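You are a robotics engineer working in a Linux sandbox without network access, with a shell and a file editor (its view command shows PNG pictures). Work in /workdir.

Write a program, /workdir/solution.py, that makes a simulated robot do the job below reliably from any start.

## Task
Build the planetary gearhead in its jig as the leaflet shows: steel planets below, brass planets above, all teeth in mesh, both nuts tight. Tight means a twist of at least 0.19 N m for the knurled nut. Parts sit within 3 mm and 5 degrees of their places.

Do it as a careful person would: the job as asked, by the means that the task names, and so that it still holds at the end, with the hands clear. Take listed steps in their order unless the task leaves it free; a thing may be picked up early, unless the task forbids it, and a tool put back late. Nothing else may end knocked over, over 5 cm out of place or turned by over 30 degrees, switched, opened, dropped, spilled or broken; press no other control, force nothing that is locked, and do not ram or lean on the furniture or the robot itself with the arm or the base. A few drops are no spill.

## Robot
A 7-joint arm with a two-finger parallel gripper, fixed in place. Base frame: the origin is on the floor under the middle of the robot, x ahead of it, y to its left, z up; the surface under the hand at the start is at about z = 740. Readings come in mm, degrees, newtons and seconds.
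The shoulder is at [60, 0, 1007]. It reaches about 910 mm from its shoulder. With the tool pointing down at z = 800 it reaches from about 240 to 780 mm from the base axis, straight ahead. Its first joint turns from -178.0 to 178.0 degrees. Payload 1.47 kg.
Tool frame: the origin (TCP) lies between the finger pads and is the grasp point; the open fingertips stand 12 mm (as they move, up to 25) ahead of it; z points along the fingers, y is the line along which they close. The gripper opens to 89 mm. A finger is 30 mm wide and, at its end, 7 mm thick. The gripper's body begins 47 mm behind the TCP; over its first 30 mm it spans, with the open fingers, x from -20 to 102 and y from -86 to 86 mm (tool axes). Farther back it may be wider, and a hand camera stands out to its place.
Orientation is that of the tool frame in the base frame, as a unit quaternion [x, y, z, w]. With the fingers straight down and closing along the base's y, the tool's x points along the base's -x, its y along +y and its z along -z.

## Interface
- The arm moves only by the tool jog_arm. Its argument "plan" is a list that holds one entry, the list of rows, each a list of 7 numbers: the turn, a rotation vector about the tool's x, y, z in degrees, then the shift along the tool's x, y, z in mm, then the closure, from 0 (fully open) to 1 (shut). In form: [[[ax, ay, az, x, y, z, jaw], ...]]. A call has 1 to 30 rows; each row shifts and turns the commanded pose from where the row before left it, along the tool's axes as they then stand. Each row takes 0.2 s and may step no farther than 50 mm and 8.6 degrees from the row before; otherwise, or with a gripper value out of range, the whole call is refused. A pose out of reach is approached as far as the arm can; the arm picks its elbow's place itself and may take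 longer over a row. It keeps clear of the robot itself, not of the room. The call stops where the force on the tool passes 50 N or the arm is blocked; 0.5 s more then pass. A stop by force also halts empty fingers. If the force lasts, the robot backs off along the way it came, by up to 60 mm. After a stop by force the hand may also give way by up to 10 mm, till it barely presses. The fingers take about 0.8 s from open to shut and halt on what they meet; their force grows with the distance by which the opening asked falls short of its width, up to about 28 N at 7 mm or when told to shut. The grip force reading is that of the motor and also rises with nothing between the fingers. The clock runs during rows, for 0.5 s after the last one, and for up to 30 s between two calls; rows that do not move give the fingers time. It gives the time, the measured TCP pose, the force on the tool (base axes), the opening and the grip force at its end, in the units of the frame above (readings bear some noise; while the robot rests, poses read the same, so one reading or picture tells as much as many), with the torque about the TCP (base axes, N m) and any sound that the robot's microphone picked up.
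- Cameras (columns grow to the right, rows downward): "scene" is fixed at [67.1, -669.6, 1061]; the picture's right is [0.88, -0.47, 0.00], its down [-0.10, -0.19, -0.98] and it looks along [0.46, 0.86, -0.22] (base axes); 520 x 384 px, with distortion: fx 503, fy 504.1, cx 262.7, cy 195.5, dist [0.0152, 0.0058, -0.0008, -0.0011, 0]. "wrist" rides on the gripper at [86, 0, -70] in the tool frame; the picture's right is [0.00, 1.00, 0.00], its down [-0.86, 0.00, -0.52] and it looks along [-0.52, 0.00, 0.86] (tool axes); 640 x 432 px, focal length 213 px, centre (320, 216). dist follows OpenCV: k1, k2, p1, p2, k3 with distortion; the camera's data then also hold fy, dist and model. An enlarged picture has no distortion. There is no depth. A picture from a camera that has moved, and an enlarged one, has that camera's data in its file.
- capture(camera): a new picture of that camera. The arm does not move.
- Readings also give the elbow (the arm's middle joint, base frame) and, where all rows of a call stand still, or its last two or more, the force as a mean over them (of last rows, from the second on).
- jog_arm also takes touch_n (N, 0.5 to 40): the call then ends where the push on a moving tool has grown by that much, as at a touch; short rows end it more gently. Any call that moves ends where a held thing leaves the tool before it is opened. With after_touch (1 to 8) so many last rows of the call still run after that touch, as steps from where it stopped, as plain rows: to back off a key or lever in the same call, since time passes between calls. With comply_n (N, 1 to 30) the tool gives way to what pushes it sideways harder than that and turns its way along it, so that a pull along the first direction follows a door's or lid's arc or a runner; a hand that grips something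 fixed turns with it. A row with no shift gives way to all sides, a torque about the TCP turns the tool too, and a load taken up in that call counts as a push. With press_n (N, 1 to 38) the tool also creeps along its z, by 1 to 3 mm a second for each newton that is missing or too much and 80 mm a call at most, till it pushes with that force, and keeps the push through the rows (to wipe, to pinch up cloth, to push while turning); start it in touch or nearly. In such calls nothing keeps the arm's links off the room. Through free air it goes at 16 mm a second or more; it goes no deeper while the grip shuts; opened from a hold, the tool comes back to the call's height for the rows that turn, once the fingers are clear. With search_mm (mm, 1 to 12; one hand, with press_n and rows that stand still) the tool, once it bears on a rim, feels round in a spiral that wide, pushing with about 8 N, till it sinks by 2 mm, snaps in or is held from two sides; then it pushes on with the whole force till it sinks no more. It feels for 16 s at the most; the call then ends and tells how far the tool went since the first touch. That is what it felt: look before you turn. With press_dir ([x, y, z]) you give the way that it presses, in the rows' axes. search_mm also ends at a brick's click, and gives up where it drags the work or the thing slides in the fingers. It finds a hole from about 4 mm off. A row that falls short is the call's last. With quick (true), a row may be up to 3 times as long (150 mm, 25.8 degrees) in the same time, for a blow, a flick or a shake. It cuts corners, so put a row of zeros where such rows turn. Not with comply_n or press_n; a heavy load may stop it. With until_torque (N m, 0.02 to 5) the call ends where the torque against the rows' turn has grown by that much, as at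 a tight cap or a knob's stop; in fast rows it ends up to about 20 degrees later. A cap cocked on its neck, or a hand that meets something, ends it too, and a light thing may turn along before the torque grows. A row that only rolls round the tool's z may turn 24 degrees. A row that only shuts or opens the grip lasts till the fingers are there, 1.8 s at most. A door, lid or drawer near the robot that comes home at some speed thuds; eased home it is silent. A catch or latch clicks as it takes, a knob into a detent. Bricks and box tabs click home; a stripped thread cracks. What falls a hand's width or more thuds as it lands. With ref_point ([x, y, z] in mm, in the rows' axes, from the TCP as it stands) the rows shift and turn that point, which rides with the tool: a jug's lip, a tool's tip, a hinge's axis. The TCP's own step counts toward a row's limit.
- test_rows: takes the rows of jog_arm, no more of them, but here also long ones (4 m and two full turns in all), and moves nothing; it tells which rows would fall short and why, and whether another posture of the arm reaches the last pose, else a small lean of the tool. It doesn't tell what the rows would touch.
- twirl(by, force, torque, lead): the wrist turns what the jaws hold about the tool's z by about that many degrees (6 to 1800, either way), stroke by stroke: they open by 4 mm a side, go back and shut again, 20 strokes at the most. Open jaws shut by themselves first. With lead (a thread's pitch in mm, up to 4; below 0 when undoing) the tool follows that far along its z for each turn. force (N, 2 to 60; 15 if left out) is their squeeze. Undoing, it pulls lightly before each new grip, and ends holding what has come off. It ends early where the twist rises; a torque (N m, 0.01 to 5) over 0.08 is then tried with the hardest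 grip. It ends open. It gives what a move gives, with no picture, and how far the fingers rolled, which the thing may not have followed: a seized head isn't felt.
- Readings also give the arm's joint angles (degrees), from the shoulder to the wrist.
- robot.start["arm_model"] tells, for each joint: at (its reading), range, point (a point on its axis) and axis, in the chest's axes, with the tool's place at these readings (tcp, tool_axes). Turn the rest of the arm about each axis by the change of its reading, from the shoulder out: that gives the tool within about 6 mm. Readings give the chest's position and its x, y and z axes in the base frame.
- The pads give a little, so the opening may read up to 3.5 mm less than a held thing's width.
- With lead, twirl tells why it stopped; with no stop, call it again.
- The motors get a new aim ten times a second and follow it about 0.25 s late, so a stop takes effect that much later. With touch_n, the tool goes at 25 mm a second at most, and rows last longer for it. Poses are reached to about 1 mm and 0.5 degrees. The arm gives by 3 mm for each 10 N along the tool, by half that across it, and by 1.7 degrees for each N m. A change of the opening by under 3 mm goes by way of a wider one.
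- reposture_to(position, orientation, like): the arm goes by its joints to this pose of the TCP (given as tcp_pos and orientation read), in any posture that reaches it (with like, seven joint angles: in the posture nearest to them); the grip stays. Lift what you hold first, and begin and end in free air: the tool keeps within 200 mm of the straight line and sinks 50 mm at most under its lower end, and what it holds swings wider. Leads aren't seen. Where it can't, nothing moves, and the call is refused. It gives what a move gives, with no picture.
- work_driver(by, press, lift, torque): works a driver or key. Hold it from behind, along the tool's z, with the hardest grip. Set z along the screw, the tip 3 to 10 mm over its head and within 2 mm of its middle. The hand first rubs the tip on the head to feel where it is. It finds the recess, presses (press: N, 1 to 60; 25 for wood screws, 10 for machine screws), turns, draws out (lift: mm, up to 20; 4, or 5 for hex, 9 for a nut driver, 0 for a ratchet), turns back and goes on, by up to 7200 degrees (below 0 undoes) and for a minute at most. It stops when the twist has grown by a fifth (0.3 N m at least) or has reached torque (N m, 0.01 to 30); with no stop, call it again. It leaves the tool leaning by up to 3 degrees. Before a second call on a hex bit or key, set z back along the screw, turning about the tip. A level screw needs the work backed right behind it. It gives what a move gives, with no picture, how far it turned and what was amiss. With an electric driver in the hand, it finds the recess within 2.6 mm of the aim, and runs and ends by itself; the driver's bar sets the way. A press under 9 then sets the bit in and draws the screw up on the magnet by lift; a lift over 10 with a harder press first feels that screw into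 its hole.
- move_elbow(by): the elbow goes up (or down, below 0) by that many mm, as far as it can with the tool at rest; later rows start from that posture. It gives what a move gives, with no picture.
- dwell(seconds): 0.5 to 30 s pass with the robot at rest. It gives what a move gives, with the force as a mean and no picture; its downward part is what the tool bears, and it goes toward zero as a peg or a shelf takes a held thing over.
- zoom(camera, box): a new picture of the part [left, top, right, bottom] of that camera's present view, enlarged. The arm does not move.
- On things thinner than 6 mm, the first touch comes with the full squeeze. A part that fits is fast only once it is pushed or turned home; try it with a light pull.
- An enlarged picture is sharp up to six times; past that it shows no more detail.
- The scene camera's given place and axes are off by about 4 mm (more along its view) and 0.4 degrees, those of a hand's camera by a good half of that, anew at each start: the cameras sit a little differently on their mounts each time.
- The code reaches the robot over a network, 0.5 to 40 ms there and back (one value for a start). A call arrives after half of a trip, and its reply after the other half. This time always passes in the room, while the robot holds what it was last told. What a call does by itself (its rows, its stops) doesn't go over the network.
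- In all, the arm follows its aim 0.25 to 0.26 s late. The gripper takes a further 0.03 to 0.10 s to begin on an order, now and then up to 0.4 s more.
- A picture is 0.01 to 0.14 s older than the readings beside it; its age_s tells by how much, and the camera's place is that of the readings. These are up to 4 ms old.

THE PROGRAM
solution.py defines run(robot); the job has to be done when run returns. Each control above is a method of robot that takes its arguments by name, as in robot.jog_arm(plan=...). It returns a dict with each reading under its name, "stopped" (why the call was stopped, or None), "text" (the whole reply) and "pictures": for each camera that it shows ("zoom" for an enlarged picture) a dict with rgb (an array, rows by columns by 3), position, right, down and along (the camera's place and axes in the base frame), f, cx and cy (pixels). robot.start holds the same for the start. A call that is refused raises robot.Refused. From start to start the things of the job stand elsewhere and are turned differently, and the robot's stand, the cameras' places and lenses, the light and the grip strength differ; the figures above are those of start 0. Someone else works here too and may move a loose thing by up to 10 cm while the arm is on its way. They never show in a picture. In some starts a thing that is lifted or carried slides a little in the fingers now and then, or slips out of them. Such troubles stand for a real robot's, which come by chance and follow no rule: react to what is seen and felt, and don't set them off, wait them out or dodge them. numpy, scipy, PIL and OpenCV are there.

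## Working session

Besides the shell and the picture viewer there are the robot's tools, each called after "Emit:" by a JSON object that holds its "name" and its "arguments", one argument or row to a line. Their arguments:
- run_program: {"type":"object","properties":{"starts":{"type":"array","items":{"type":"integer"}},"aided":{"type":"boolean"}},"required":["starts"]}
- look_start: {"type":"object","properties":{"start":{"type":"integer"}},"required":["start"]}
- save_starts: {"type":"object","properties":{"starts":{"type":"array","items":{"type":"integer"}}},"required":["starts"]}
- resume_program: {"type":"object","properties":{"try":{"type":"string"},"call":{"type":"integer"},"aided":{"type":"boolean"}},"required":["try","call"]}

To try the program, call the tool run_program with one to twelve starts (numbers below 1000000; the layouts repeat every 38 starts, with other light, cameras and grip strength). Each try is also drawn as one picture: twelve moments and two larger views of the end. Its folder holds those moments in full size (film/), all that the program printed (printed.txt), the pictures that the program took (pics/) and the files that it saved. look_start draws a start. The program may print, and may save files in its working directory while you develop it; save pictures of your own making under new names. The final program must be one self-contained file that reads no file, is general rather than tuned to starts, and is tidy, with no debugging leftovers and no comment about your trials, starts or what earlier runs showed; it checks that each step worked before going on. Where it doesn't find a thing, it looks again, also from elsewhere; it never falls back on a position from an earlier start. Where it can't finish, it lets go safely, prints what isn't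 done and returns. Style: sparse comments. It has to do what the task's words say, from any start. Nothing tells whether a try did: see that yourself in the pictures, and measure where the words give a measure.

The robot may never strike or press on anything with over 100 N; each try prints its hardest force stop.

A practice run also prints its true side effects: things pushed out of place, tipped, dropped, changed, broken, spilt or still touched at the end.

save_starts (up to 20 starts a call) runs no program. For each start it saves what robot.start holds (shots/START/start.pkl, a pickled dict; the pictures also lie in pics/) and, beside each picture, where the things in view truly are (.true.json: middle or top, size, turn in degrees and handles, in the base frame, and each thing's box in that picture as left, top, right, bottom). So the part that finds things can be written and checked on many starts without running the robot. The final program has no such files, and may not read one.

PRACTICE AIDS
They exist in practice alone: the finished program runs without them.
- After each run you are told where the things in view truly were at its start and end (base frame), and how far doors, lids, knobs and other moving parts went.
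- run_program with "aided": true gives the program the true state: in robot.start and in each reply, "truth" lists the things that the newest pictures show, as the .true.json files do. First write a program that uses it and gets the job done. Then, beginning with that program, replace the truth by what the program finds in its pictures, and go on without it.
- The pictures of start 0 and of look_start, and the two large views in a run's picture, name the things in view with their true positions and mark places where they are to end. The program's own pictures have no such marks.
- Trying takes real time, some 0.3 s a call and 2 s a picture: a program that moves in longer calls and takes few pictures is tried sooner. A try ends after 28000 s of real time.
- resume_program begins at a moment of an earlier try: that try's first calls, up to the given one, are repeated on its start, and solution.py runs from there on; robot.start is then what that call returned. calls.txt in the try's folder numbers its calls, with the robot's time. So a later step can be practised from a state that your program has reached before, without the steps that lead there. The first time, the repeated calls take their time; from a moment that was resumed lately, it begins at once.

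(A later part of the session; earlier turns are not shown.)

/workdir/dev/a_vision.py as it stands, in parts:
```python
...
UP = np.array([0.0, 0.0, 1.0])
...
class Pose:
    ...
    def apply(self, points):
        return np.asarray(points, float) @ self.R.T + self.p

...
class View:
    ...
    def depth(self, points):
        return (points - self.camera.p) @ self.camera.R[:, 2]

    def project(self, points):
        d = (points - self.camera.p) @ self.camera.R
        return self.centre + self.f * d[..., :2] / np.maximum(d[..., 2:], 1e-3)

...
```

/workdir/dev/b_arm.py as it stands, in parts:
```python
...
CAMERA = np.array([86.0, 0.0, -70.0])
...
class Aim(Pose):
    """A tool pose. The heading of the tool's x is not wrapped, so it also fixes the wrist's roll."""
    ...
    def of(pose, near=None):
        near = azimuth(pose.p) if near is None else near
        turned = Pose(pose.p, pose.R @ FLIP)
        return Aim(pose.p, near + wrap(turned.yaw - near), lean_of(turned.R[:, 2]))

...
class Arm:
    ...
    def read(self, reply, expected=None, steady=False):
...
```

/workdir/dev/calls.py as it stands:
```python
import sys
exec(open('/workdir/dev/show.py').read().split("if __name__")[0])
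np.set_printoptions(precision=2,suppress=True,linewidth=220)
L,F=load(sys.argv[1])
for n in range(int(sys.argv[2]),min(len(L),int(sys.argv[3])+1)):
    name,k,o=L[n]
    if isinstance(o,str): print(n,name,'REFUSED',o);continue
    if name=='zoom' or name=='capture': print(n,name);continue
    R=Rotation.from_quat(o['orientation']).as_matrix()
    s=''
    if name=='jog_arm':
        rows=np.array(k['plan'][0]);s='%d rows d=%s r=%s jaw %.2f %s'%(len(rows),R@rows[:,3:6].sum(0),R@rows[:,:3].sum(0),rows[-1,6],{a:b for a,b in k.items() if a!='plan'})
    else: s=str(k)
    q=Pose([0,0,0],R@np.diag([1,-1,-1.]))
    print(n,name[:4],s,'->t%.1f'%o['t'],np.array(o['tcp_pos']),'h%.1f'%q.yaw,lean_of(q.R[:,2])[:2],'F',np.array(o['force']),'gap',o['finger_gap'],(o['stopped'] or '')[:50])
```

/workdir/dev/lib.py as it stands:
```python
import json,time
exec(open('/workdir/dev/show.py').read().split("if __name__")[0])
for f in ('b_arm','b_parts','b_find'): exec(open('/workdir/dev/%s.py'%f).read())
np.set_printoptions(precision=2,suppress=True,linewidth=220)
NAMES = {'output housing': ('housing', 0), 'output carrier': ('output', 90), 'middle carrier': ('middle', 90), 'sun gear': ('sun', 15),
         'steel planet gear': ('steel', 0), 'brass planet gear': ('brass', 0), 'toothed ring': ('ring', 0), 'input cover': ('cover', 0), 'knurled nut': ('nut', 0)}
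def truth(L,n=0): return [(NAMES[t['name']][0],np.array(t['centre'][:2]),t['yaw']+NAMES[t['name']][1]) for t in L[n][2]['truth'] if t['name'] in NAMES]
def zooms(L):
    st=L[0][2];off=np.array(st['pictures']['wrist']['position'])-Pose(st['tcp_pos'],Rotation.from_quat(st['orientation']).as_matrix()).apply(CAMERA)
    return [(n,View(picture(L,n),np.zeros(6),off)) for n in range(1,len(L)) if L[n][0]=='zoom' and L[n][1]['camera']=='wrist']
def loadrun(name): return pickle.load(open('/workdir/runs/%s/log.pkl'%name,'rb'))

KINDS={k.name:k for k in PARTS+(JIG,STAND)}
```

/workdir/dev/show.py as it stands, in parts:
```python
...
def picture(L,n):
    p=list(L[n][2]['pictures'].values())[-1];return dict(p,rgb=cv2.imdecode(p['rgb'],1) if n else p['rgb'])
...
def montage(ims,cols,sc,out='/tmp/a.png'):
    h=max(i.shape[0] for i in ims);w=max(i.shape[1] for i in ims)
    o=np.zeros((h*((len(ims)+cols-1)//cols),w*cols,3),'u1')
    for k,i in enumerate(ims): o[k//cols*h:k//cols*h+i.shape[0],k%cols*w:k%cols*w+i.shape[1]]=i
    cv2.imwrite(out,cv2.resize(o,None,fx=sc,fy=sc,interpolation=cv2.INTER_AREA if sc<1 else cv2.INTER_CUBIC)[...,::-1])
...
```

View /tmp/a.png

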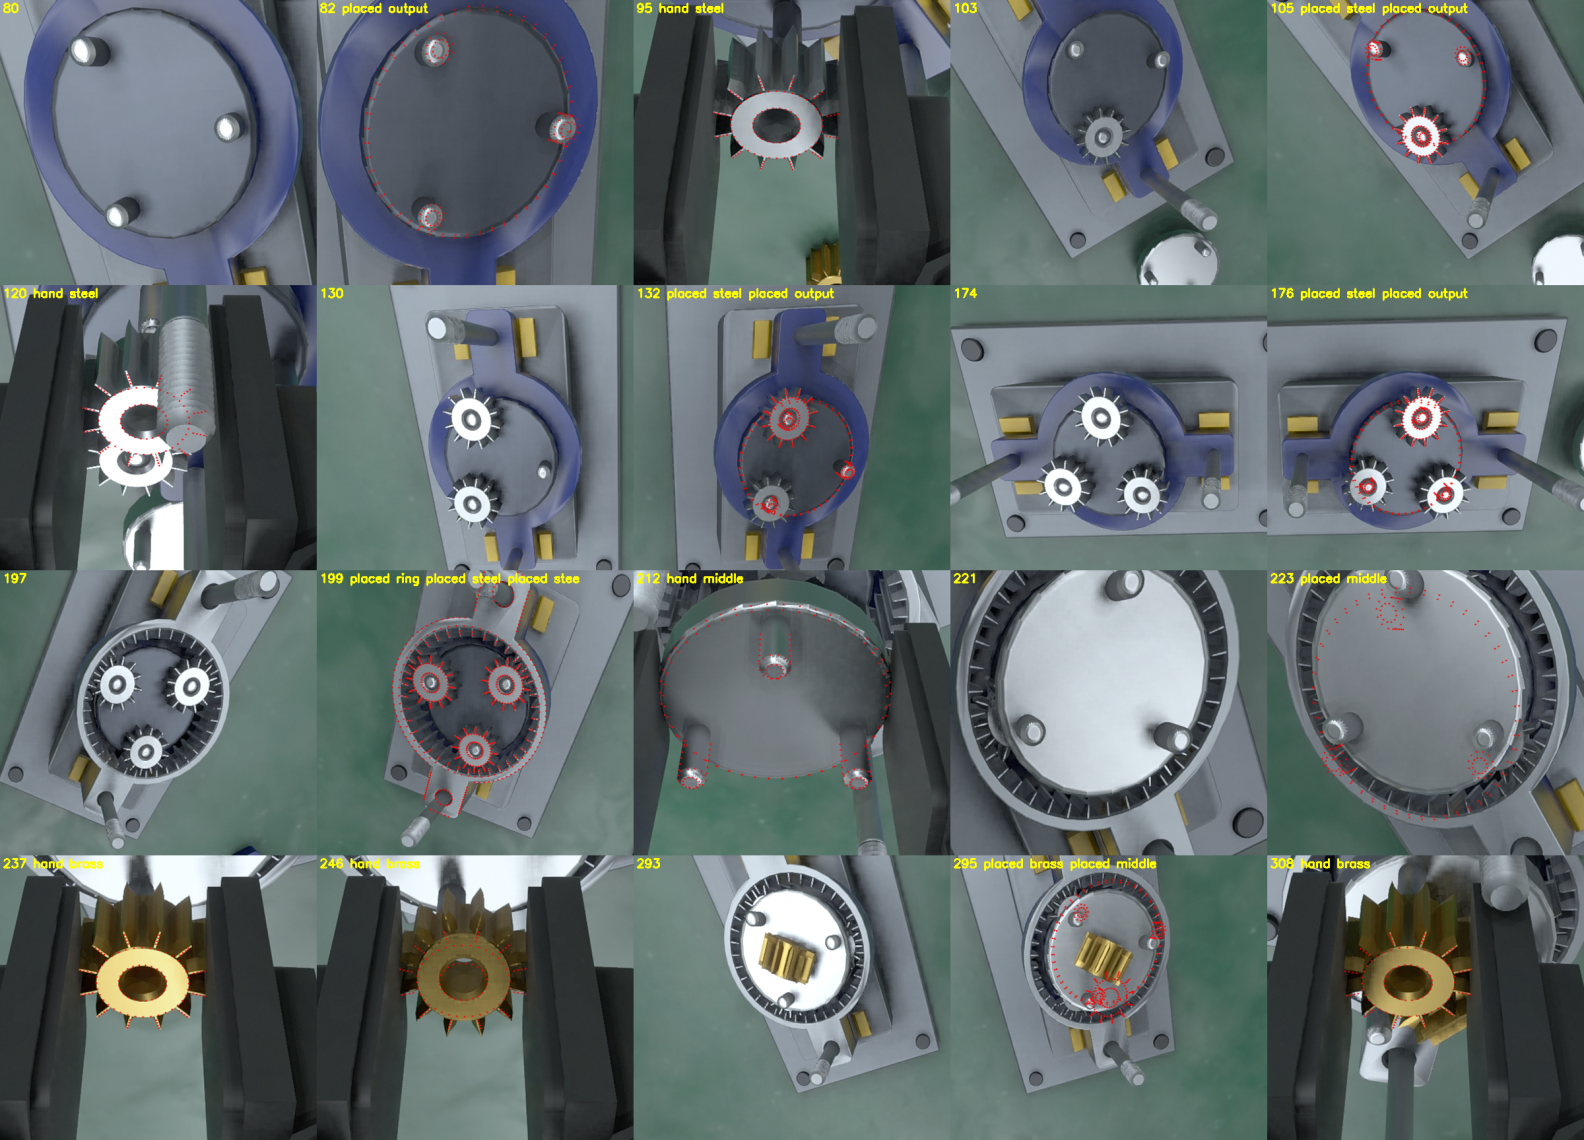

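```bash
cd /workdir; cat > /tmp/h.py <<'E'
exec(open('/workdir/dev/lib.py').read())
for run in ('014_start6','014_start0'):
    L,F=loadrun(run)
    def tcp(n):
        while 'tcp_pos' not in L[n][2]: n-=1
        o=L[n][2];return Pose(o['tcp_pos'],Rotation.from_quat(o['orientation']).as_matrix())
    st=L[0][2];print(run,'start offset',np.array(st['pictures']['wrist']['position'])-tcp(0).apply(CAMERA), list(L[39][2].keys()) )
    k=0
    for tag,kind,n,cp,cR,pp,pR in F:
        if tag=='hand' and k<24:
            k+=1
            t=tcp(n);p=picture(L,n)
            m=n
            while L[m][0]=='zoom': m-=1
            t2=tcp(m)
            cam=Pose(cp,cR)
            print(n,kind,'off',np.array(p['position'])-t.apply(CAMERA),'tcp zoom-prev',t.p-t2.p,'in cam',t.R.T@(pp-cp),'h %.0f'%Aim.of(t).heading,'age',p.get('age_s'),L[m][0])
E
python3 /tmp/h.py
```

```text
014_start6 start offset [ 0.9  -0.63  0.1 ] ['stopped', 'text', '2.56 times; it has an f, cx and cy of its own', 'truth', 'pictures']
48 housing off [ 0.33 -1.03  0.44] tcp zoom-prev [0. 0. 0.] in cam [-84.43  -2.79 109.4 ] h 77 age 0.037 jog_arm
50 housing off [ 0.5 -0.8 -0.2] tcp zoom-prev [0. 0. 0.] in cam [-83.78  -2.41 108.97] h 90 age 0.023 jog_arm
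71 output off [ 0.16 -0.89  0.18] tcp zoom-prev [0. 0. 0.] in cam [-84.3   -2.79 141.06] h 48 age 0.041 jog_arm
73 output off [ 0.43 -1.41  0.23] tcp zoom-prev [0. 0. 0.] in cam [-83.1   -2.37 141.13] h 84 age 0.032 jog_arm
93 steel off [ 0.09 -0.38  0.04] tcp zoom-prev [0. 0. 0.] in cam [-87.4   -2.5  100.99] h -13 age 0.019 jog_arm
95 steel off [ 0.12 -1.15  0.14] tcp zoom-prev [0. 0. 0.] in cam [-87.02  -2.41 101.1 ] h 56 age 0.03 jog_arm
118 steel off [ 0.1  -0.62 -0.35] tcp zoom-prev [0. 0. 0.] in cam [-86.84  -2.33 100.52] h 7 age 0.016 jog_arm
120 steel off [ 0.3  -1.06  0.25] tcp zoom-prev [0. 0. 0.] in cam [-88.59  -2.63 101.1 ] h 87 age 0.028 jog_arm
144 steel off [ 0.15 -1.   -0.24] tcp zoom-prev [0. 0. 0.] in cam [-87.7   -2.7  102.99] h 2 age 0.02 jog_arm
146 steel off [ 0.04 -0.57 -0.19] tcp zoom-prev [0. 0. 0.] in cam [-87.6   -2.51 103.1 ] h -9 age 0.024 jog_arm
162 steel off [-0.04 -0.51 -0.27] tcp zoom-prev [0. 0. 0.] in cam [-90.73  -2.46 100.77] h -9 age 0.019 jog_arm
164 steel off [-0.08 -0.64  0.1 ] tcp zoom-prev [0. 0. 0.] in cam [-92.65  -2.52 101.11] h -1 age 0.03 jog_arm
189 ring off [ 0.12 -0.86 -0.13] tcp zoom-prev [0. 0. 0.] in cam [-84.35  -2.56  97.92] h 10 age 0.03 jog_arm
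191 ring off [ 0.38 -0.54 -0.12] tcp zoom-prev [0. 0. 0.] in cam [-84.49  -2.42  97.99] h -66 age 0.034 jog_arm
210 middle off [ 0.33 -0.24  0.38] tcp zoom-prev [0. 0. 0.] in cam [-85.66  -2.41 110.87] h -88 age 0.028 jog_arm
212 middle off [ 0.72 -0.35 -0.06] tcp zoom-prev [0. 0. 0.] in cam [-85.9   -2.48 110.36] h -118 age 0.035 jog_arm
235 brass off [ 0.13 -0.62 -0.08] tcp zoom-prev [0. 0. 0.] in cam [-84.81  -2.43 100.98] h 6 age 0.027 jog_arm
237 brass off [ 0.18 -0.95  0.24] tcp zoom-prev [0. 0. 0.] in cam [-84.94  -2.46 101.3 ] h 71 age 0.044 jog_arm
246 brass off [ 0.42 -1.31 -0.15] tcp zoom-prev [0. 0. 0.] in cam [-84.43  -2.39 100.88] h 71 age 0.032 jog_arm
256 brass off [ 0.1  -1.1   0.13] tcp zoom-prev [0. 0. 0.] in cam [-83.32  -2.28 101.24] h 70 age 0.021 jog_arm
266 brass off [ 0.2  -1.15  0.02] tcp zoom-prev [0. 0. 0.] in cam [-83.3   -2.51 101.14] h 71 age 0.025 jog_arm
282 brass off [ 0.3  -0.23  0.13] tcp zoom-prev [0. 0. 0.] in cam [-84.75  -2.36 101.19] h -50 age 0.016 jog_arm
284 brass off [ 0.33 -0.96 -0.06] tcp zoom-prev [0. 0. 0.] in cam [-84.23  -2.61 101.  ] h 71 age 0.028 jog_arm
306 brass off [ 0.09 -0.9  -0.03] tcp zoom-prev [0. 0. 0.] in cam [-84.95  -2.64 100.42] h -1 age 0.045 jog_arm
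014_start0 start offset [ 0.7  0.9 -0.2] ['stopped', 'text', '2.60 times; it has an f, cx and cy of its own', 'truth', 'pictures']
50 housing off [0.18 0.84 0.07] tcp zoom-prev [0. 0. 0.] in cam [-84.85   0.42 108.8 ] h 17 age 0.028 jog_arm
52 housing off [0.24 0.71 0.24] tcp zoom-prev [0. 0. 0.] in cam [-85.08   0.79 109.09] h 90 age 0.036 jog_arm
75 output off [-0.36  0.91 -0.21] tcp zoom-prev [0. 0. 0.] in cam [-85.09   0.2  139.85] h 5 age 0.048 jog_arm
77 output off [0.22 1.83 0.35] tcp zoom-prev [0. 0. 0.] in cam [-84.77   0.41 140.38] h -82 age 0.037 jog_arm
96 steel off [ 0.02  0.88 -0.06] tcp zoom-prev [0. 0. 0.] in cam [-81.55   0.74  99.44] h -8 age 0.025 jog_arm
98 steel off [ 0.13  0.55 -0.  ] tcp zoom-prev [0. 0. 0.] in cam [-81.33   0.79  99.52] h 86 age 0.038 jog_arm
118 steel off [-0.13  0.92 -0.33] tcp zoom-prev [0. 0. 0.] in cam [-86.72   0.7   99.59] h 4 age 0.015 jog_arm
120 steel off [ 0.29  0.68 -0.  ] tcp zoom-prev [0. 0. 0.] in cam [-87.17   0.98  99.93] h 88 age 0.017 jog_arm
140 steel off [ 0.23  0.7  -0.12] tcp zoom-prev [0. 0. 0.] in cam [-90.89   0.58  98.99] h 90 age 0.048 jog_arm
142 steel off [0.09 0.98 0.11] tcp zoom-prev [0. 0. 0.] in cam [-91.67   0.63  99.25] h -1 age 0.028 jog_arm
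163 ring off [ 0.16  0.64 -0.23] tcp zoom-prev [0. 0. 0.] in cam [-84.17   0.45  97.62] h 45 age 0.042 jog_arm
165 ring off [ 0.49  0.7  -0.27] tcp zoom-prev [0. 0. 0.] in cam [-84.44   0.64  97.62] h 54 age 0.046 jog_arm
185 middle off [-0.05  0.88 -0.2 ] tcp zoom-prev [0. 0. 0.] in cam [-85.69   0.52 108.95] h -18 age 0.047 jog_arm
187 middle off [ 0.14  1.07 -0.22] tcp zoom-prev [0. 0. 0.] in cam [-85.06   0.52 108.82] h 34 age 0.022 jog_arm
208 brass off [ 0.13  1.24 -0.06] tcp zoom-prev [0. 0. 0.] in cam [-88.2    0.64 100.37] h -14 age 0.019 jog_arm
210 brass off [0.4  0.95 0.04] tcp zoom-prev [0. 0. 0.] in cam [-87.69   0.6  100.49] h 96 age 0.032 jog_arm
232 brass off [ 0.05  0.92 -0.06] tcp zoom-prev [0. 0. 0.] in cam [-90.76   0.57  99.86] h -8 age 0.022 jog_arm
234 brass off [0.35 1.37 0.04] tcp zoom-prev [0. 0. 0.] in cam [-90.92   0.66  99.97] h -79 age 0.024 jog_arm
257 brass off [ 0.11  1.   -0.02] tcp zoom-prev [0. 0. 0.] in cam [-90.48   0.67  99.21] h -6 age 0.03 jog_arm
259 brass off [ 0.17  1.14 -0.24] tcp zoom-prev [0. 0. 0.] in cam [-90.5    0.85  99.01] h 8 age 0.04 jog_arm
280 ring off [ 0.28  1.11 -0.14] tcp zoom-prev [0. 0. 0.] in cam [-84.53   0.58  96.64] h -39 age 0.03 jog_arm
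282 ring off [ 0.3   1.   -0.05] tcp zoom-prev [0. 0. 0.] in cam [-84.44   0.72  96.71] h -54 age 0.022 jog_arm
301 sun off [ 0.12  1.03 -0.16] tcp zoom-prev [0. 0. 0.] in cam [-85.69   0.58 113.43] h 25 age 0.039 jog_arm
303 sun off [0.19 0.91 0.01] tcp zoom-prev [0. 0. 0.] in cam [-86.58   0.57 113.58] h 1 age 0.043 jog_arm
```

```bash
cd /workdir; python3 - <<'E'
exec(open('/workdir/dev/lib.py').read())
L,F=loadrun('014_start6')
for n in (0,162,164):
    p=list(L[n][2]['pictures'].values())[-1];print({k:(list(v) if hasattr(v,'__len__') else v) for k,v in p.items() if k!='rgb'})
print(L[163][2]['text'][:700]); print(L[163][2]['tcp_pos'],L[163][2]['orientation'])
for n in (162,164,118,120): print(n,[t for t in L[n][2]['truth'] if 'steel' in t['name']])
E
python3 dev/show.py 014_start6 4 0.8 162 164 71 73 48 50 422 424
```

```text
{'position': [np.float64(314.7), np.float64(-249.6), np.float64(1130.6)], 'right': [np.float64(-0.0021), np.float64(1.0), np.float64(0.001)], 'down': [np.float64(0.8564), np.float64(0.0013), np.float64(0.5162)], 'along': [np.float64(0.5162), np.float64(0.002), np.float64(-0.8564)], 'f': 212.9, 'cx': 320.0, 'cy': 216.0, 'age_s': 0.024}
{'position': [np.float64(699.4), np.float64(-131.2), np.float64(854.9)], 'right': [np.float64(-0.1527), np.float64(-0.9883), np.float64(-0.0012)], 'down': [np.float64(-0.8464), np.float64(0.1301), np.float64(0.5165)], 'along': [np.float64(-0.5103), np.float64(0.0798), np.float64(-0.8563)], 'f': 1277.6, 'cx': 320.0, 'cy': -138.0, 'age_s': 0.019}
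{'position': [np.float64(748.1), np.float64(96.0), np.float64(919.8)], 'right': [np.float64(-0.0228), np.float64(-0.9997), np.float64(-0.0014)], 'down': [np.float64(-0.8549), np.float64(0.0187), np.float64(0.5184)], 'along': [np.float64(-0.5182), np.float64(0.0129), np.float64(-0.8552)], 'f': 1277.6, 'cx': 320.0, 'cy': -138.0, 'age_s': 0.03}
t: 245.8
tcp_pos: [662.2, 98.7, 849.7]
orientation: [1.0, -0.012, 0.0, 0.0]
force: [-0.3, 0.5, -0.7]
moment: [0.0, 0.0, 0.01]
finger_gap: 18.9
gripper_force: 22.9
joint angles: [0.6, 34.2, 11.0, 89.9, -7.3, 56.7, 15.1]
elbow: [269.7, 13.8, 1220.7]
joints allow a turn about the tool's z of: [190.0, -210.0]
chest position: [0.1, 0.1, 1007.1]
chest axes: [[1.0, 0.0, 0.0], [0.0, 1.0, 0.0], [0.0, 0.0, 1.0]]
[662.2, 98.7, 849.7] [1.0, -0.012, 0.0, 0.0]
162 [{'name': 'steel planet gear', 'centre': [634.0, 116.0, 809.0], 'size': [19.0, 19.0, 12.0], 'yaw': 163.0, 'tilt': 0, 'foot_top_z': [803.0, 815.0]}, {'name': 'steel planet gear', 'centre': [630.0, 88.0, 809.0], 'size': [19.0, 19.0, 12.0], 'yaw': -78.0, 'tilt': 0, 'foot_top_z': [803.0, 815.0]}, {'name': 'steel planet gear', 'centre': [609.0, -117.0, 761.0], 'size': [19.0, 19.0, 12.0], 'yaw': -24.0, 'tilt': 0, 'foot_top_z': [755.0, 767.0]}]
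164 [{'name': 'steel planet gear', 'centre': [634.0, 116.0, 809.0], 'size': [19.0, 19.0, 12.0], 'yaw': 163.0, 'tilt': 0, 'foot_top_z': [803.0, 815.0]}, {'name': 'steel planet gear', 'centre': [630.0, 88.0, 809.0], 'size': [19.0, 19.0, 12.0], 'yaw': -78.0, 'tilt': 0, 'foot_top_z': [803.0, 815.0]}, {'name': 'steel planet gear', 'centre': [657.0, 99.0, 827.0], 'size': [19.0, 19.0, 12.0], 'yaw': -16.0, 'tilt': 0, 'foot_top_z': [821.0, 833.0]}]
118 [{'name': 'steel planet gear', 'centre': [715.0, -19.0, 761.0], 'size': [19.0, 19.0, 12.0], 'yaw': 82.0, 'tilt': 1, 'foot_top_z': [755.0, 768.0]}, {'name': 'steel planet gear', 'centre': [630.0, 87.0, 809.0], 'size': [19.0, 19.0, 12.0], 'yaw': -79.0, 'tilt': 0, 'foot_top_z': [802.0, 815.0]}, {'name': 'steel planet gear', 'centre': [860.0, -23.0, 746.0], 'size': [19.0, 19.0, 12.0], 'yaw': -13.0, 'tilt': 0, 'foot_top_z': [740.0, 752.0]}]
120 [{'name': 'steel planet gear', 'centre': [634.0, 116.0, 828.0], 'size': [19.0, 19.0, 12.0], 'yaw': 162.0, 'tilt': 1, 'foot_top_z': [822.0, 834.0]}, {'name': 'steel planet gear', 'centre': [630.0, 87.0, 809.0], 'size': [19.0, 19.0, 12.0], 'yaw': -79.0, 'tilt': 0, 'foot_top_z': [802.0, 815.0]}, {'name': 'steel planet gear', 'centre': [860.0, -23.0, 746.0], 'size': [19.0, 19.0, 12.0], 'yaw': -13.0, 'tilt': 0, 'foot_top_z': [740.0, 752.0]}]
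8
```

View /tmp/a.png

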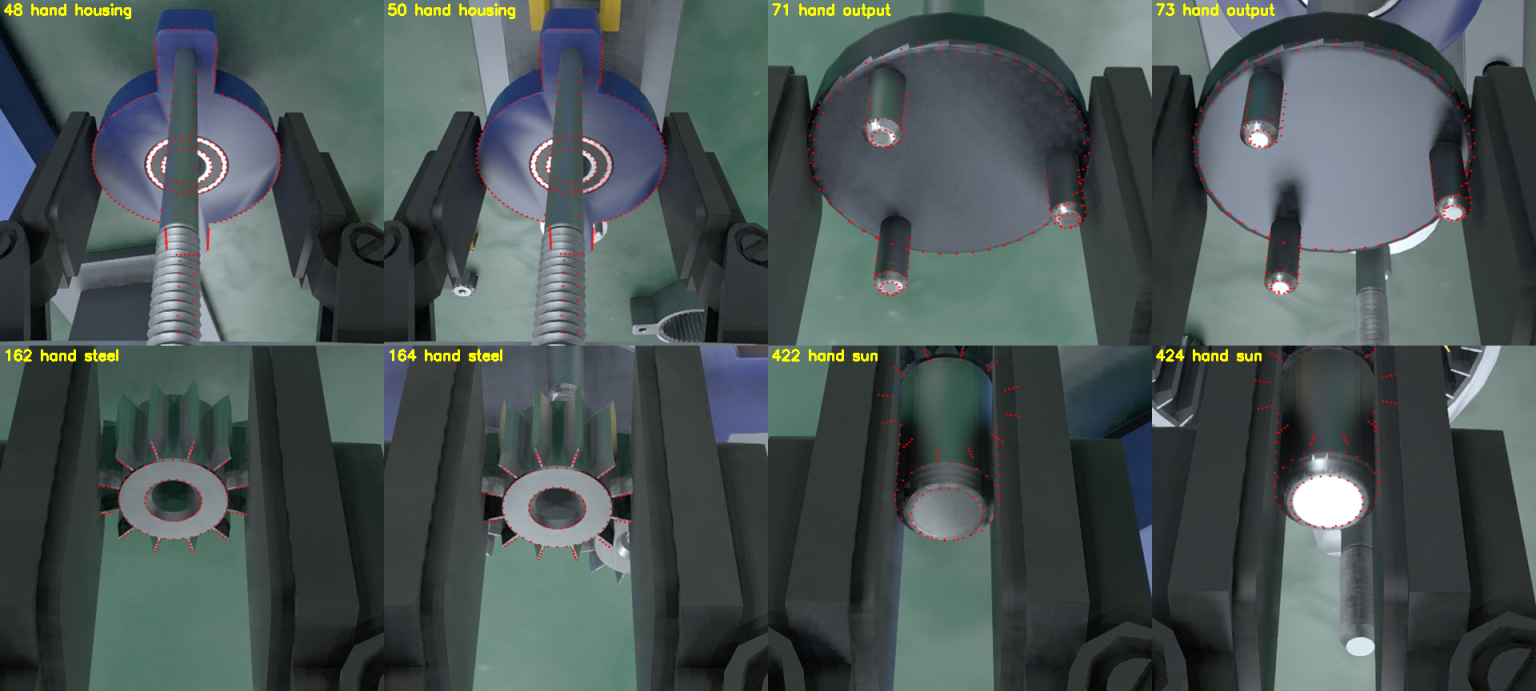

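```bash
cd /workdir; grep -n "sun" runs/014_start0/printed.txt runs/014_start9/printed.txt | grep -v stock | cut -c1-200; python3 dev/show.py 014_start0 4 0.83 296-316; cp /tmp/a.png /tmp/b.png;  python3 dev/show.py 014_start6 4 0.83 413-420 472-480
```

```text
runs/014_start0/printed.txt:63:[173] sun pose [0.28 0.15 7.75] [ -9.6  -11.51 -12.05]
runs/014_start0/printed.txt:117:[290] sun pose [ 0.69 -0.75 28.96] [-3.35  0.92 -4.67]
runs/014_start0/printed.txt:119:[294] plan sun 0.12 0.0 30 0 -30
runs/014_start0/printed.txt:120:[296] before sun [396.72 119.35 740.34] [0.97 0.15 0.  ] 0.06 fit 1.24
runs/014_start0/printed.txt:122:[301] hand sun [-1.08 -0.46 -0.01] [-0.5  -0.12  3.73] fit 0.83 free [ 1.26  0.03 -1.05] gap 11.7
runs/014_start0/printed.txt:123:[303] hand sun [-0.93  0.34 -0.02] [-0.38 -0.88 -4.51] fit 0.82 free [-0.12 -0.09 -0.73] gap 11.7
runs/014_start0/printed.txt:125:[307] insert sun 11.58 [ 1.01  0.04 11.58] [-0.5  0.3  0.8]  the force on the tool changed by
runs/014_start0/printed.txt:126:[308] insert sun 11.27 [ 1.27 -0.07 11.27] [-1.38  0.03  6.17] 
runs/014_start0/printed.txt:127:[309] insert sun 0.3 [-1.19  2.28  0.3 ] [-1.   -0.49  5.69]  it sank and bears again, or is h
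runs/014_start0/printed.txt:128:[316] inspect sun [ 0.95  0.53 57.2 ] moved [ 1.42 -0.67 -0.11] yaw -34.29 -0.44 tilt 1.1 fit 1.24
runs/014_start9/printed.txt:82:[213] sun pose [0.39 0.33 7.79] [-3.93 -6.97 -4.68]
runs/014_start9/printed.txt:135:[329] sun pose [ 0.28  0.56 29.07] [-4.59 -4.43 -6.6 ]
runs/014_start9/printed.txt:137:[333] plan sun 0.14 0.0 30 0 -30
runs/014_start9/printed.txt:138:[335] before sun [549.81 448.34 740.1 ] [0.14 0.28 0.  ] -0.52 fit 1.21
runs/014_start9/printed.txt:140:[340] hand sun [-1.8   1.07 -0.  ] [-0.4  -0.98 -0.27] fit 0.92 free [-3.18 -0.06  1.66] gap 12.2
runs/014_start9/printed.txt:141:[342] hand sun [0.52 0.32 0.02] [-0.77  0.01  0.97] fit 0.81 free [-6.21 -0.53  4.45] gap 12.2
runs/014_start9/printed.txt:143:[344] insert sun 11.41 [ 0.99  0.19 11.41] [0.5 0.3 1.2]  the force on the tool changed by
runs/014_start9/printed.txt:144:[345] insert sun 11.21 [ 2.32  0.26 11.21] [-1.25 -0.21  5.92] 
runs/014_start9/printed.txt:145:[346] insert sun 0.23 [-1.75  1.56  0.23] [-0.39 -0.46  5.53]  it sank and bears again, or is h
runs/014_start9/printed.txt:146:[353] inspect sun [-0.27  2.27 56.71] moved [ 1.43  0.05 -0.51] yaw -33.45 1.48 tilt 1.34 fit 1.54
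5
5
```

View /tmp/b.png

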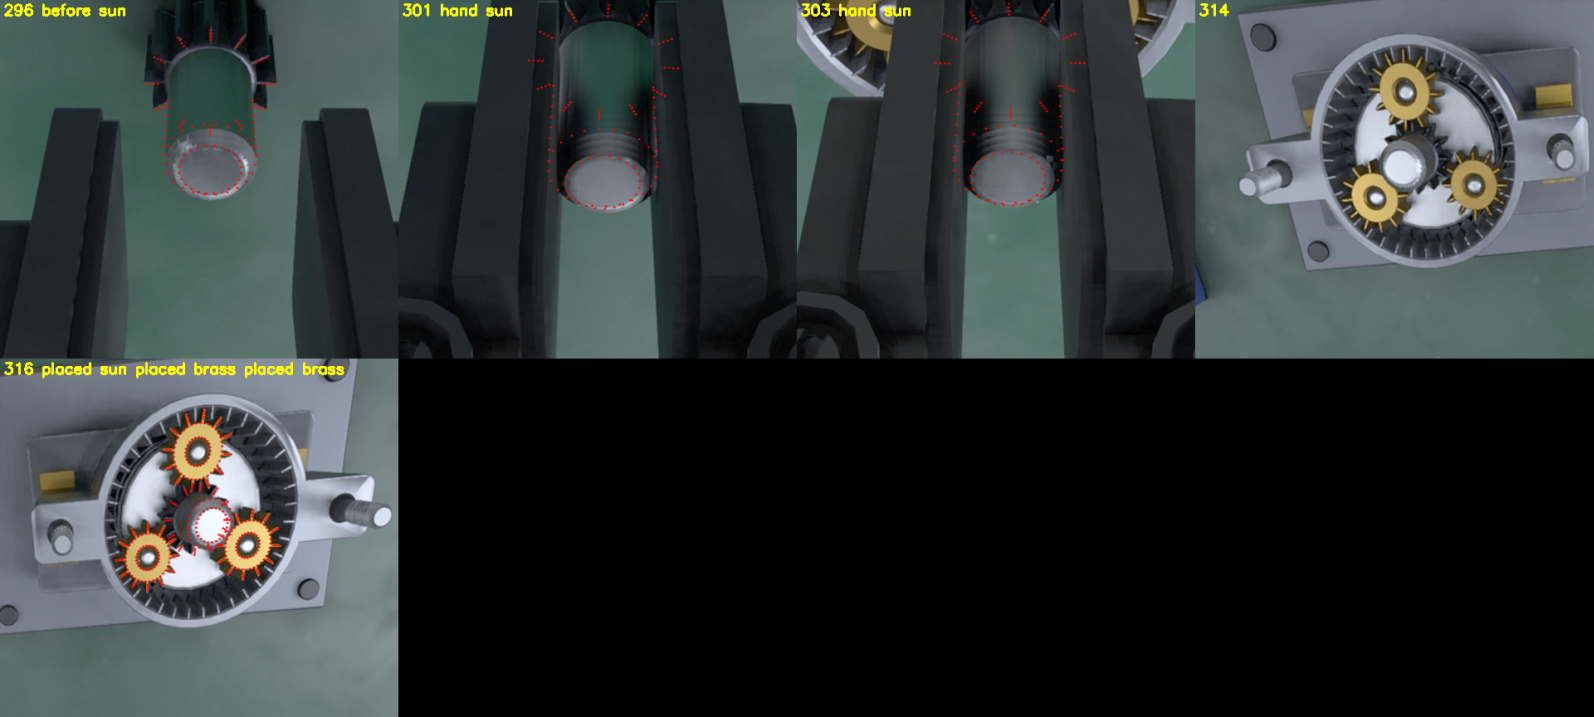

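```bash
cd /workdir; cat > /tmp/h.py <<'E'
exec(open('/workdir/dev/lib.py').read())
ims=[]
for run in ('014_start0','014_start6','014_start9'):
    L,F=loadrun(run)
    for tag,kind,n,cp,cR,pp,pR in F:
        if kind=='sun' and tag in('before',):
            p=picture(L,n);v=View(p,np.zeros(6));v.camera=Pose(cp,cR)
            c=v.project(pp+UP*22).astype(int);print(run,n,c,pp,(cp-pp),v.f/v.depth(pp+UP*33))
            im=(255*(p['rgb']/255)**.5).astype('u1')
            im=cv2.copyMakeBorder(im,200,200,200,200,0)[c[1]+200-150:c[1]+200+110,c[0]+200-95:c[0]+200+95]
            ims.append(cv2.resize(im,None,fx=2,fy=2,interpolation=cv2.INTER_CUBIC))
L,F=loadrun('014_start6')
for n in (422,424,434,480):
    p=picture(L,n);im=(255*(p['rgb']/255)**.5).astype('u1')[0:260,225:415]
    ims.append(cv2.resize(im,None,fx=2,fy=2,interpolation=cv2.INTER_CUBIC))
montage(ims,4,1)
E
python3 /tmp/h.py
```

```text
014_start0 296 [332 141] [396.72 119.35 740.34] [ 79.31  37.56 137.91] 9.423636028351595
014_start6 415 [311 142] [589.51 404.08 740.41] [ 55.72  64.95 140.95] 9.354180176931758
014_start6 474 [291 140] [514.95  73.07 740.41] [ 53.64 -65.35 139.76] 9.461535134404272
014_start9 335 [315 158] [549.81 448.34 740.1 ] [ 67.25  48.89 135.98] 9.717974536951168
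```

View /tmp/a.png

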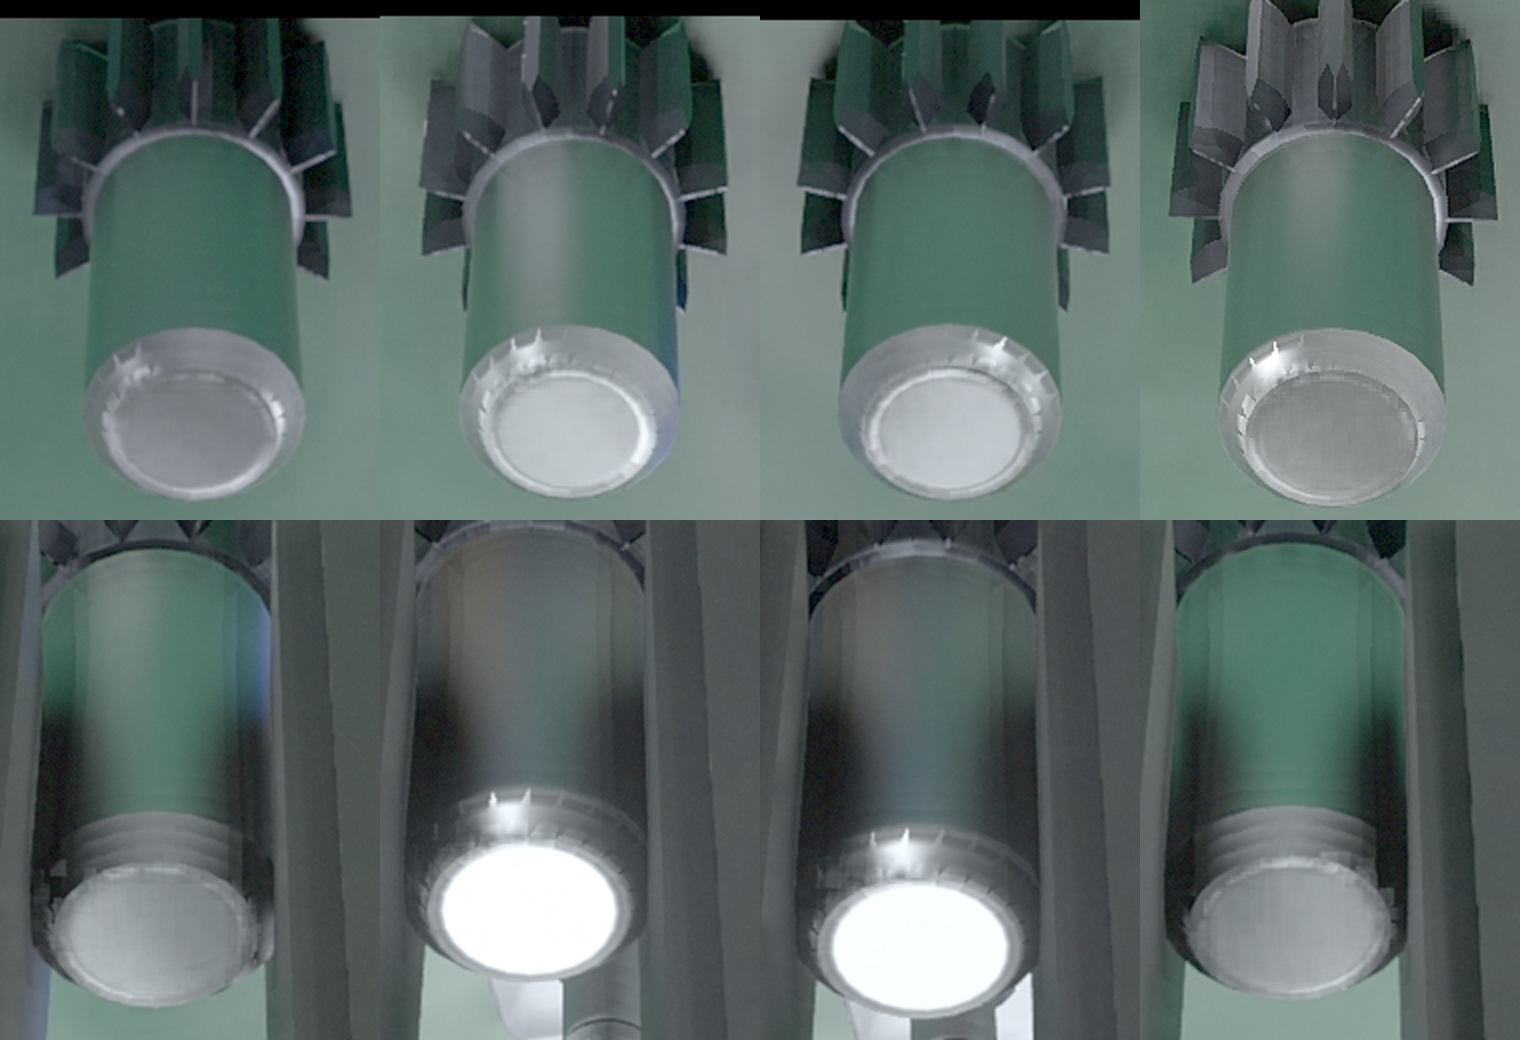

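```bash
cd /workdir; for s in 0 9 1; do echo == $s; grep "insert\|above" runs/014_start$s/printed.txt | sed 's/the force on the tool changed.*/touch/; s/it sank and.*/sank/' | awk '/above/{a=$0; sub(/.*above /,"",a); sub(/\] .*/,"]",a); next}{print $0, a; a=""}' | cut -c1-120; done; python3 dev/calls.py 014_start1 178 186
```

```text
== 0
[56] insert housing -0.06 [-0.06  0.03 -0.06] [ 0.2 -1.  -1.6] : touch [-0.08 -0.4   0.25]
[79] insert output -0.46 [-0.02  0.12 -0.46] [-1.3  1.4  0.8] : touch [ 0.04 -0.15 -0.06]
[100] insert steel 0.29 [-0.46  0.22  0.29] [0.3 1.6 0.8]  touch [ 0.08 -0.21  0.69]
[123] insert steel 0.2 [ 0.51 -0.03  0.2 ] [-0.3 -0.9 -0.4]  touch [-0.04  0.34 -0.2 ]
[145] insert steel -0.04 [-0.23 -0.34 -0.04] [-1.5 -0.1  1.4]  touch [-0.24  0.34 -0.27]
[167] insert ring -0.53 [ 0.47 -0.02 -0.53] [ 0.2  0.4 -0.8] : touch [ 0.21 -0.15 -0.23]
[189] insert middle -0.38 [ 0.37 -0.36 -0.38] [0.3 0.4 0.8]  touch [ 0.15 -0.42  0.52]
[212] insert brass 9.36 [0.24 0.54 9.36] [-0.6 -0.1  1.3]  touch [-0.17 -0.55  0.48]
[213] insert brass -0.93 [-0.08  1.16 -0.93] [-1.07  0.32  4.42]  
[237] insert brass 8.62 [ 0.66 -1.35  8.62] [ 0.6  0.5 -1. ]  touch [-0.27 -0.45  0.22]
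[238] insert brass -0.87 [ 0.58 -1.69 -0.87] [-0.58 -0.54  4.62]  
[261] insert brass -1.35 [ 0.26 -0.04 -1.35] [-0.3  0.4  0.5]  touch [ 0.14  0.07 -0.33]
[284] insert ring -0.2 [ 0.02 -0.57 -0.2 ] [-0.2 -0.7 -2.2] : touch [0.25 0.47 0.5 ]
[307] insert sun 11.58 [ 1.01  0.04 11.58] [-0.5  0.3  0.8]  touch [ 0.15 -0.29  0.68]
[308] insert sun 11.27 [ 1.27 -0.07 11.27] [-1.38  0.03  6.17]  
[309] insert sun 0.3 [-1.19  2.28  0.3 ] [-1.   -0.49  5.69]  sank 
[331] insert cover -0.6 [ 0.51 -0.1  -0.6 ] [ 0.  -1.  -0.2] : touch [ 0.02 -0.35  0.5 ]
== 9
[72] insert housing 0.2 [-0.03 -0.13  0.2 ] [ 0.2  0.5 -2.2] : touch [0.14 0.38 0.1 ]
[93] insert output 41.78 [ 0.36  0.04 41.78] [-0.5 -1.5 -1. ]  touch [-0.02  0.58  0.19]
[94] insert output 15.68 [-0.64 -0.16 15.68] [-0.61  0.24  0.25]  
[95] insert output -0.52 [-1.24  1.38 -0.52] [-1.32  0.63  4.96]  
[119] insert steel -0.19 [-0.02  0.37 -0.19] [-0.5  0.1 -0.1]  touch [-0.88  0.79  0.42]
[158] insert steel -0.36 [ 0.4   0.56 -0.36] [ 0.1 -0.8  1.3]  touch [ 0.47  0.25 -0.05]
[182] insert steel 8.49 [-0.35  0.31  8.49] [0.1 0.4 1.1]  touch [-0.27 -0.01 -0.03]
[183] insert steel -0.97 [-0.47  0.08 -0.97] [-1.2   0.16  4.84]  
[207] insert ring 0.11 [-0.04  0.42  0.11] [-0.6  0.3 -0.4] : touch [-0.25 -0.1   0.71]
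[232] insert middle -0.16 [ 0.52 -0.06 -0.16] [-0.2 -0.1  0.5]  touch [ 0.21  0.02 -0.16]
[253] insert brass -0.64 [ 1.36  0.34 -0.64] [0.1 0.8 0.6]  touch [-0.27 -0.27  0.75]
[276] insert brass -0.46 [-0.1   0.02 -0.46] [-0.3 -0.6  1.3]  touch [-0.35  0.    0.84]
[298] insert brass 10.63 [ 0.02  0.5  10.63] [-0.5 -0.7  0.6]  touch [ 0.53 -0.25  0.03]
[299] insert brass -0.16 [-1.82  0.29 -0.16] [-1.77  0.33  3.85]  
[323] insert ring -0.35 [-0.09  0.52 -0.35] [ 0.5 -0.4 -3. ] : touch [ 0.16  0.46 -0.45]
[344] insert sun 11.41 [ 0.99  0.19 11.41] [0.5 0.3 1.2]  touch [ 0.36 -0.26  0.71]
[345] insert sun 11.21 [ 2.32  0.26 11.21] [-1.25 -0.21  5.92]  
[346] insert sun 0.23 [-1.75  1.56  0.23] [-0.39 -0.46  5.53]  sank 
[368] insert cover -0.73 [ 0.37  0.69 -0.73] [0.3 0.5 0.2] : touch [-0.29 -0.18 -0.13]
== 1
[54] insert housing -0.18 [-0.31  0.01 -0.18] [-0.4 -0.4 -2.3] : touch [-0.44  0.25  0.02]
[75] insert output -0.11 [-0.4   1.08 -0.11] [-1.  -0.8 -0.2] : touch [0.29 0.13 0.69]
[96] insert steel -0.47 [ 0.24  0.18 -0.47] [-0.4 -1.3  1.4]  touch [ 0.38  0.16 -0.17]
[121] insert steel 0.42 [ 0.53 -0.21  0.42] [-0.5  0.9  0.4]  touch [ 0.69 -0.48  0.12]
[145] insert steel 9.97 [ 0.14 -0.7   9.97] [ 0.4  1.1 -0.6]  touch [-0.45 -0.48  0.17]
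[146] insert steel 0.09 [-0.24 -0.45  0.09] [-1.41  0.66  4.79]  
[172] insert ring -0.09 [-0.34  0.03 -0.09] [-0.2  0.1 -2.2] : touch [-0.04  0.83  0.11]
178 zoom
179 jog_ 13 rows d=[ 49.89 361.51   0.46] r=[0.1 0.  0.8] jaw 0.26 {} ->t271.6 [554.2 371.5 921.4] h-89.1 [0. 0.] F [0.4 1.  0.2] gap 66.3 
180 zoom
181 jog_ 6 rows d=[95.36 -6.89 -1.07] r=[ 0.   -0.    0.02] jaw 0.26 {} ->t272.9 [591.3 367.4 920.9] h-89.4 [0.4  0.08] F [-0.6  0.3  0.1] gap 66.3 
182 capture
183 jog_ 4 rows d=[-38.27   4.2   -0.44] r=[-0.12 -0.03  0.09] jaw 0.26 {} ->t274.3 [552.4 371.2 920.7] h-89.2 [ 0.24 -0.08] F [ 1.1 -0.1  0.2] gap 66.3 
184 zoom
185 jog_ 6 rows d=[97.19 -6.3  -0.24] r=[-0.07  0.02  0.04] jaw 0.26 {} ->t275.5 [588.8 368.1 920.1] h-89.2 [0.32 0.  ] F [-0.4  0.8 -0.3] gap 66.3 
186 capture
```

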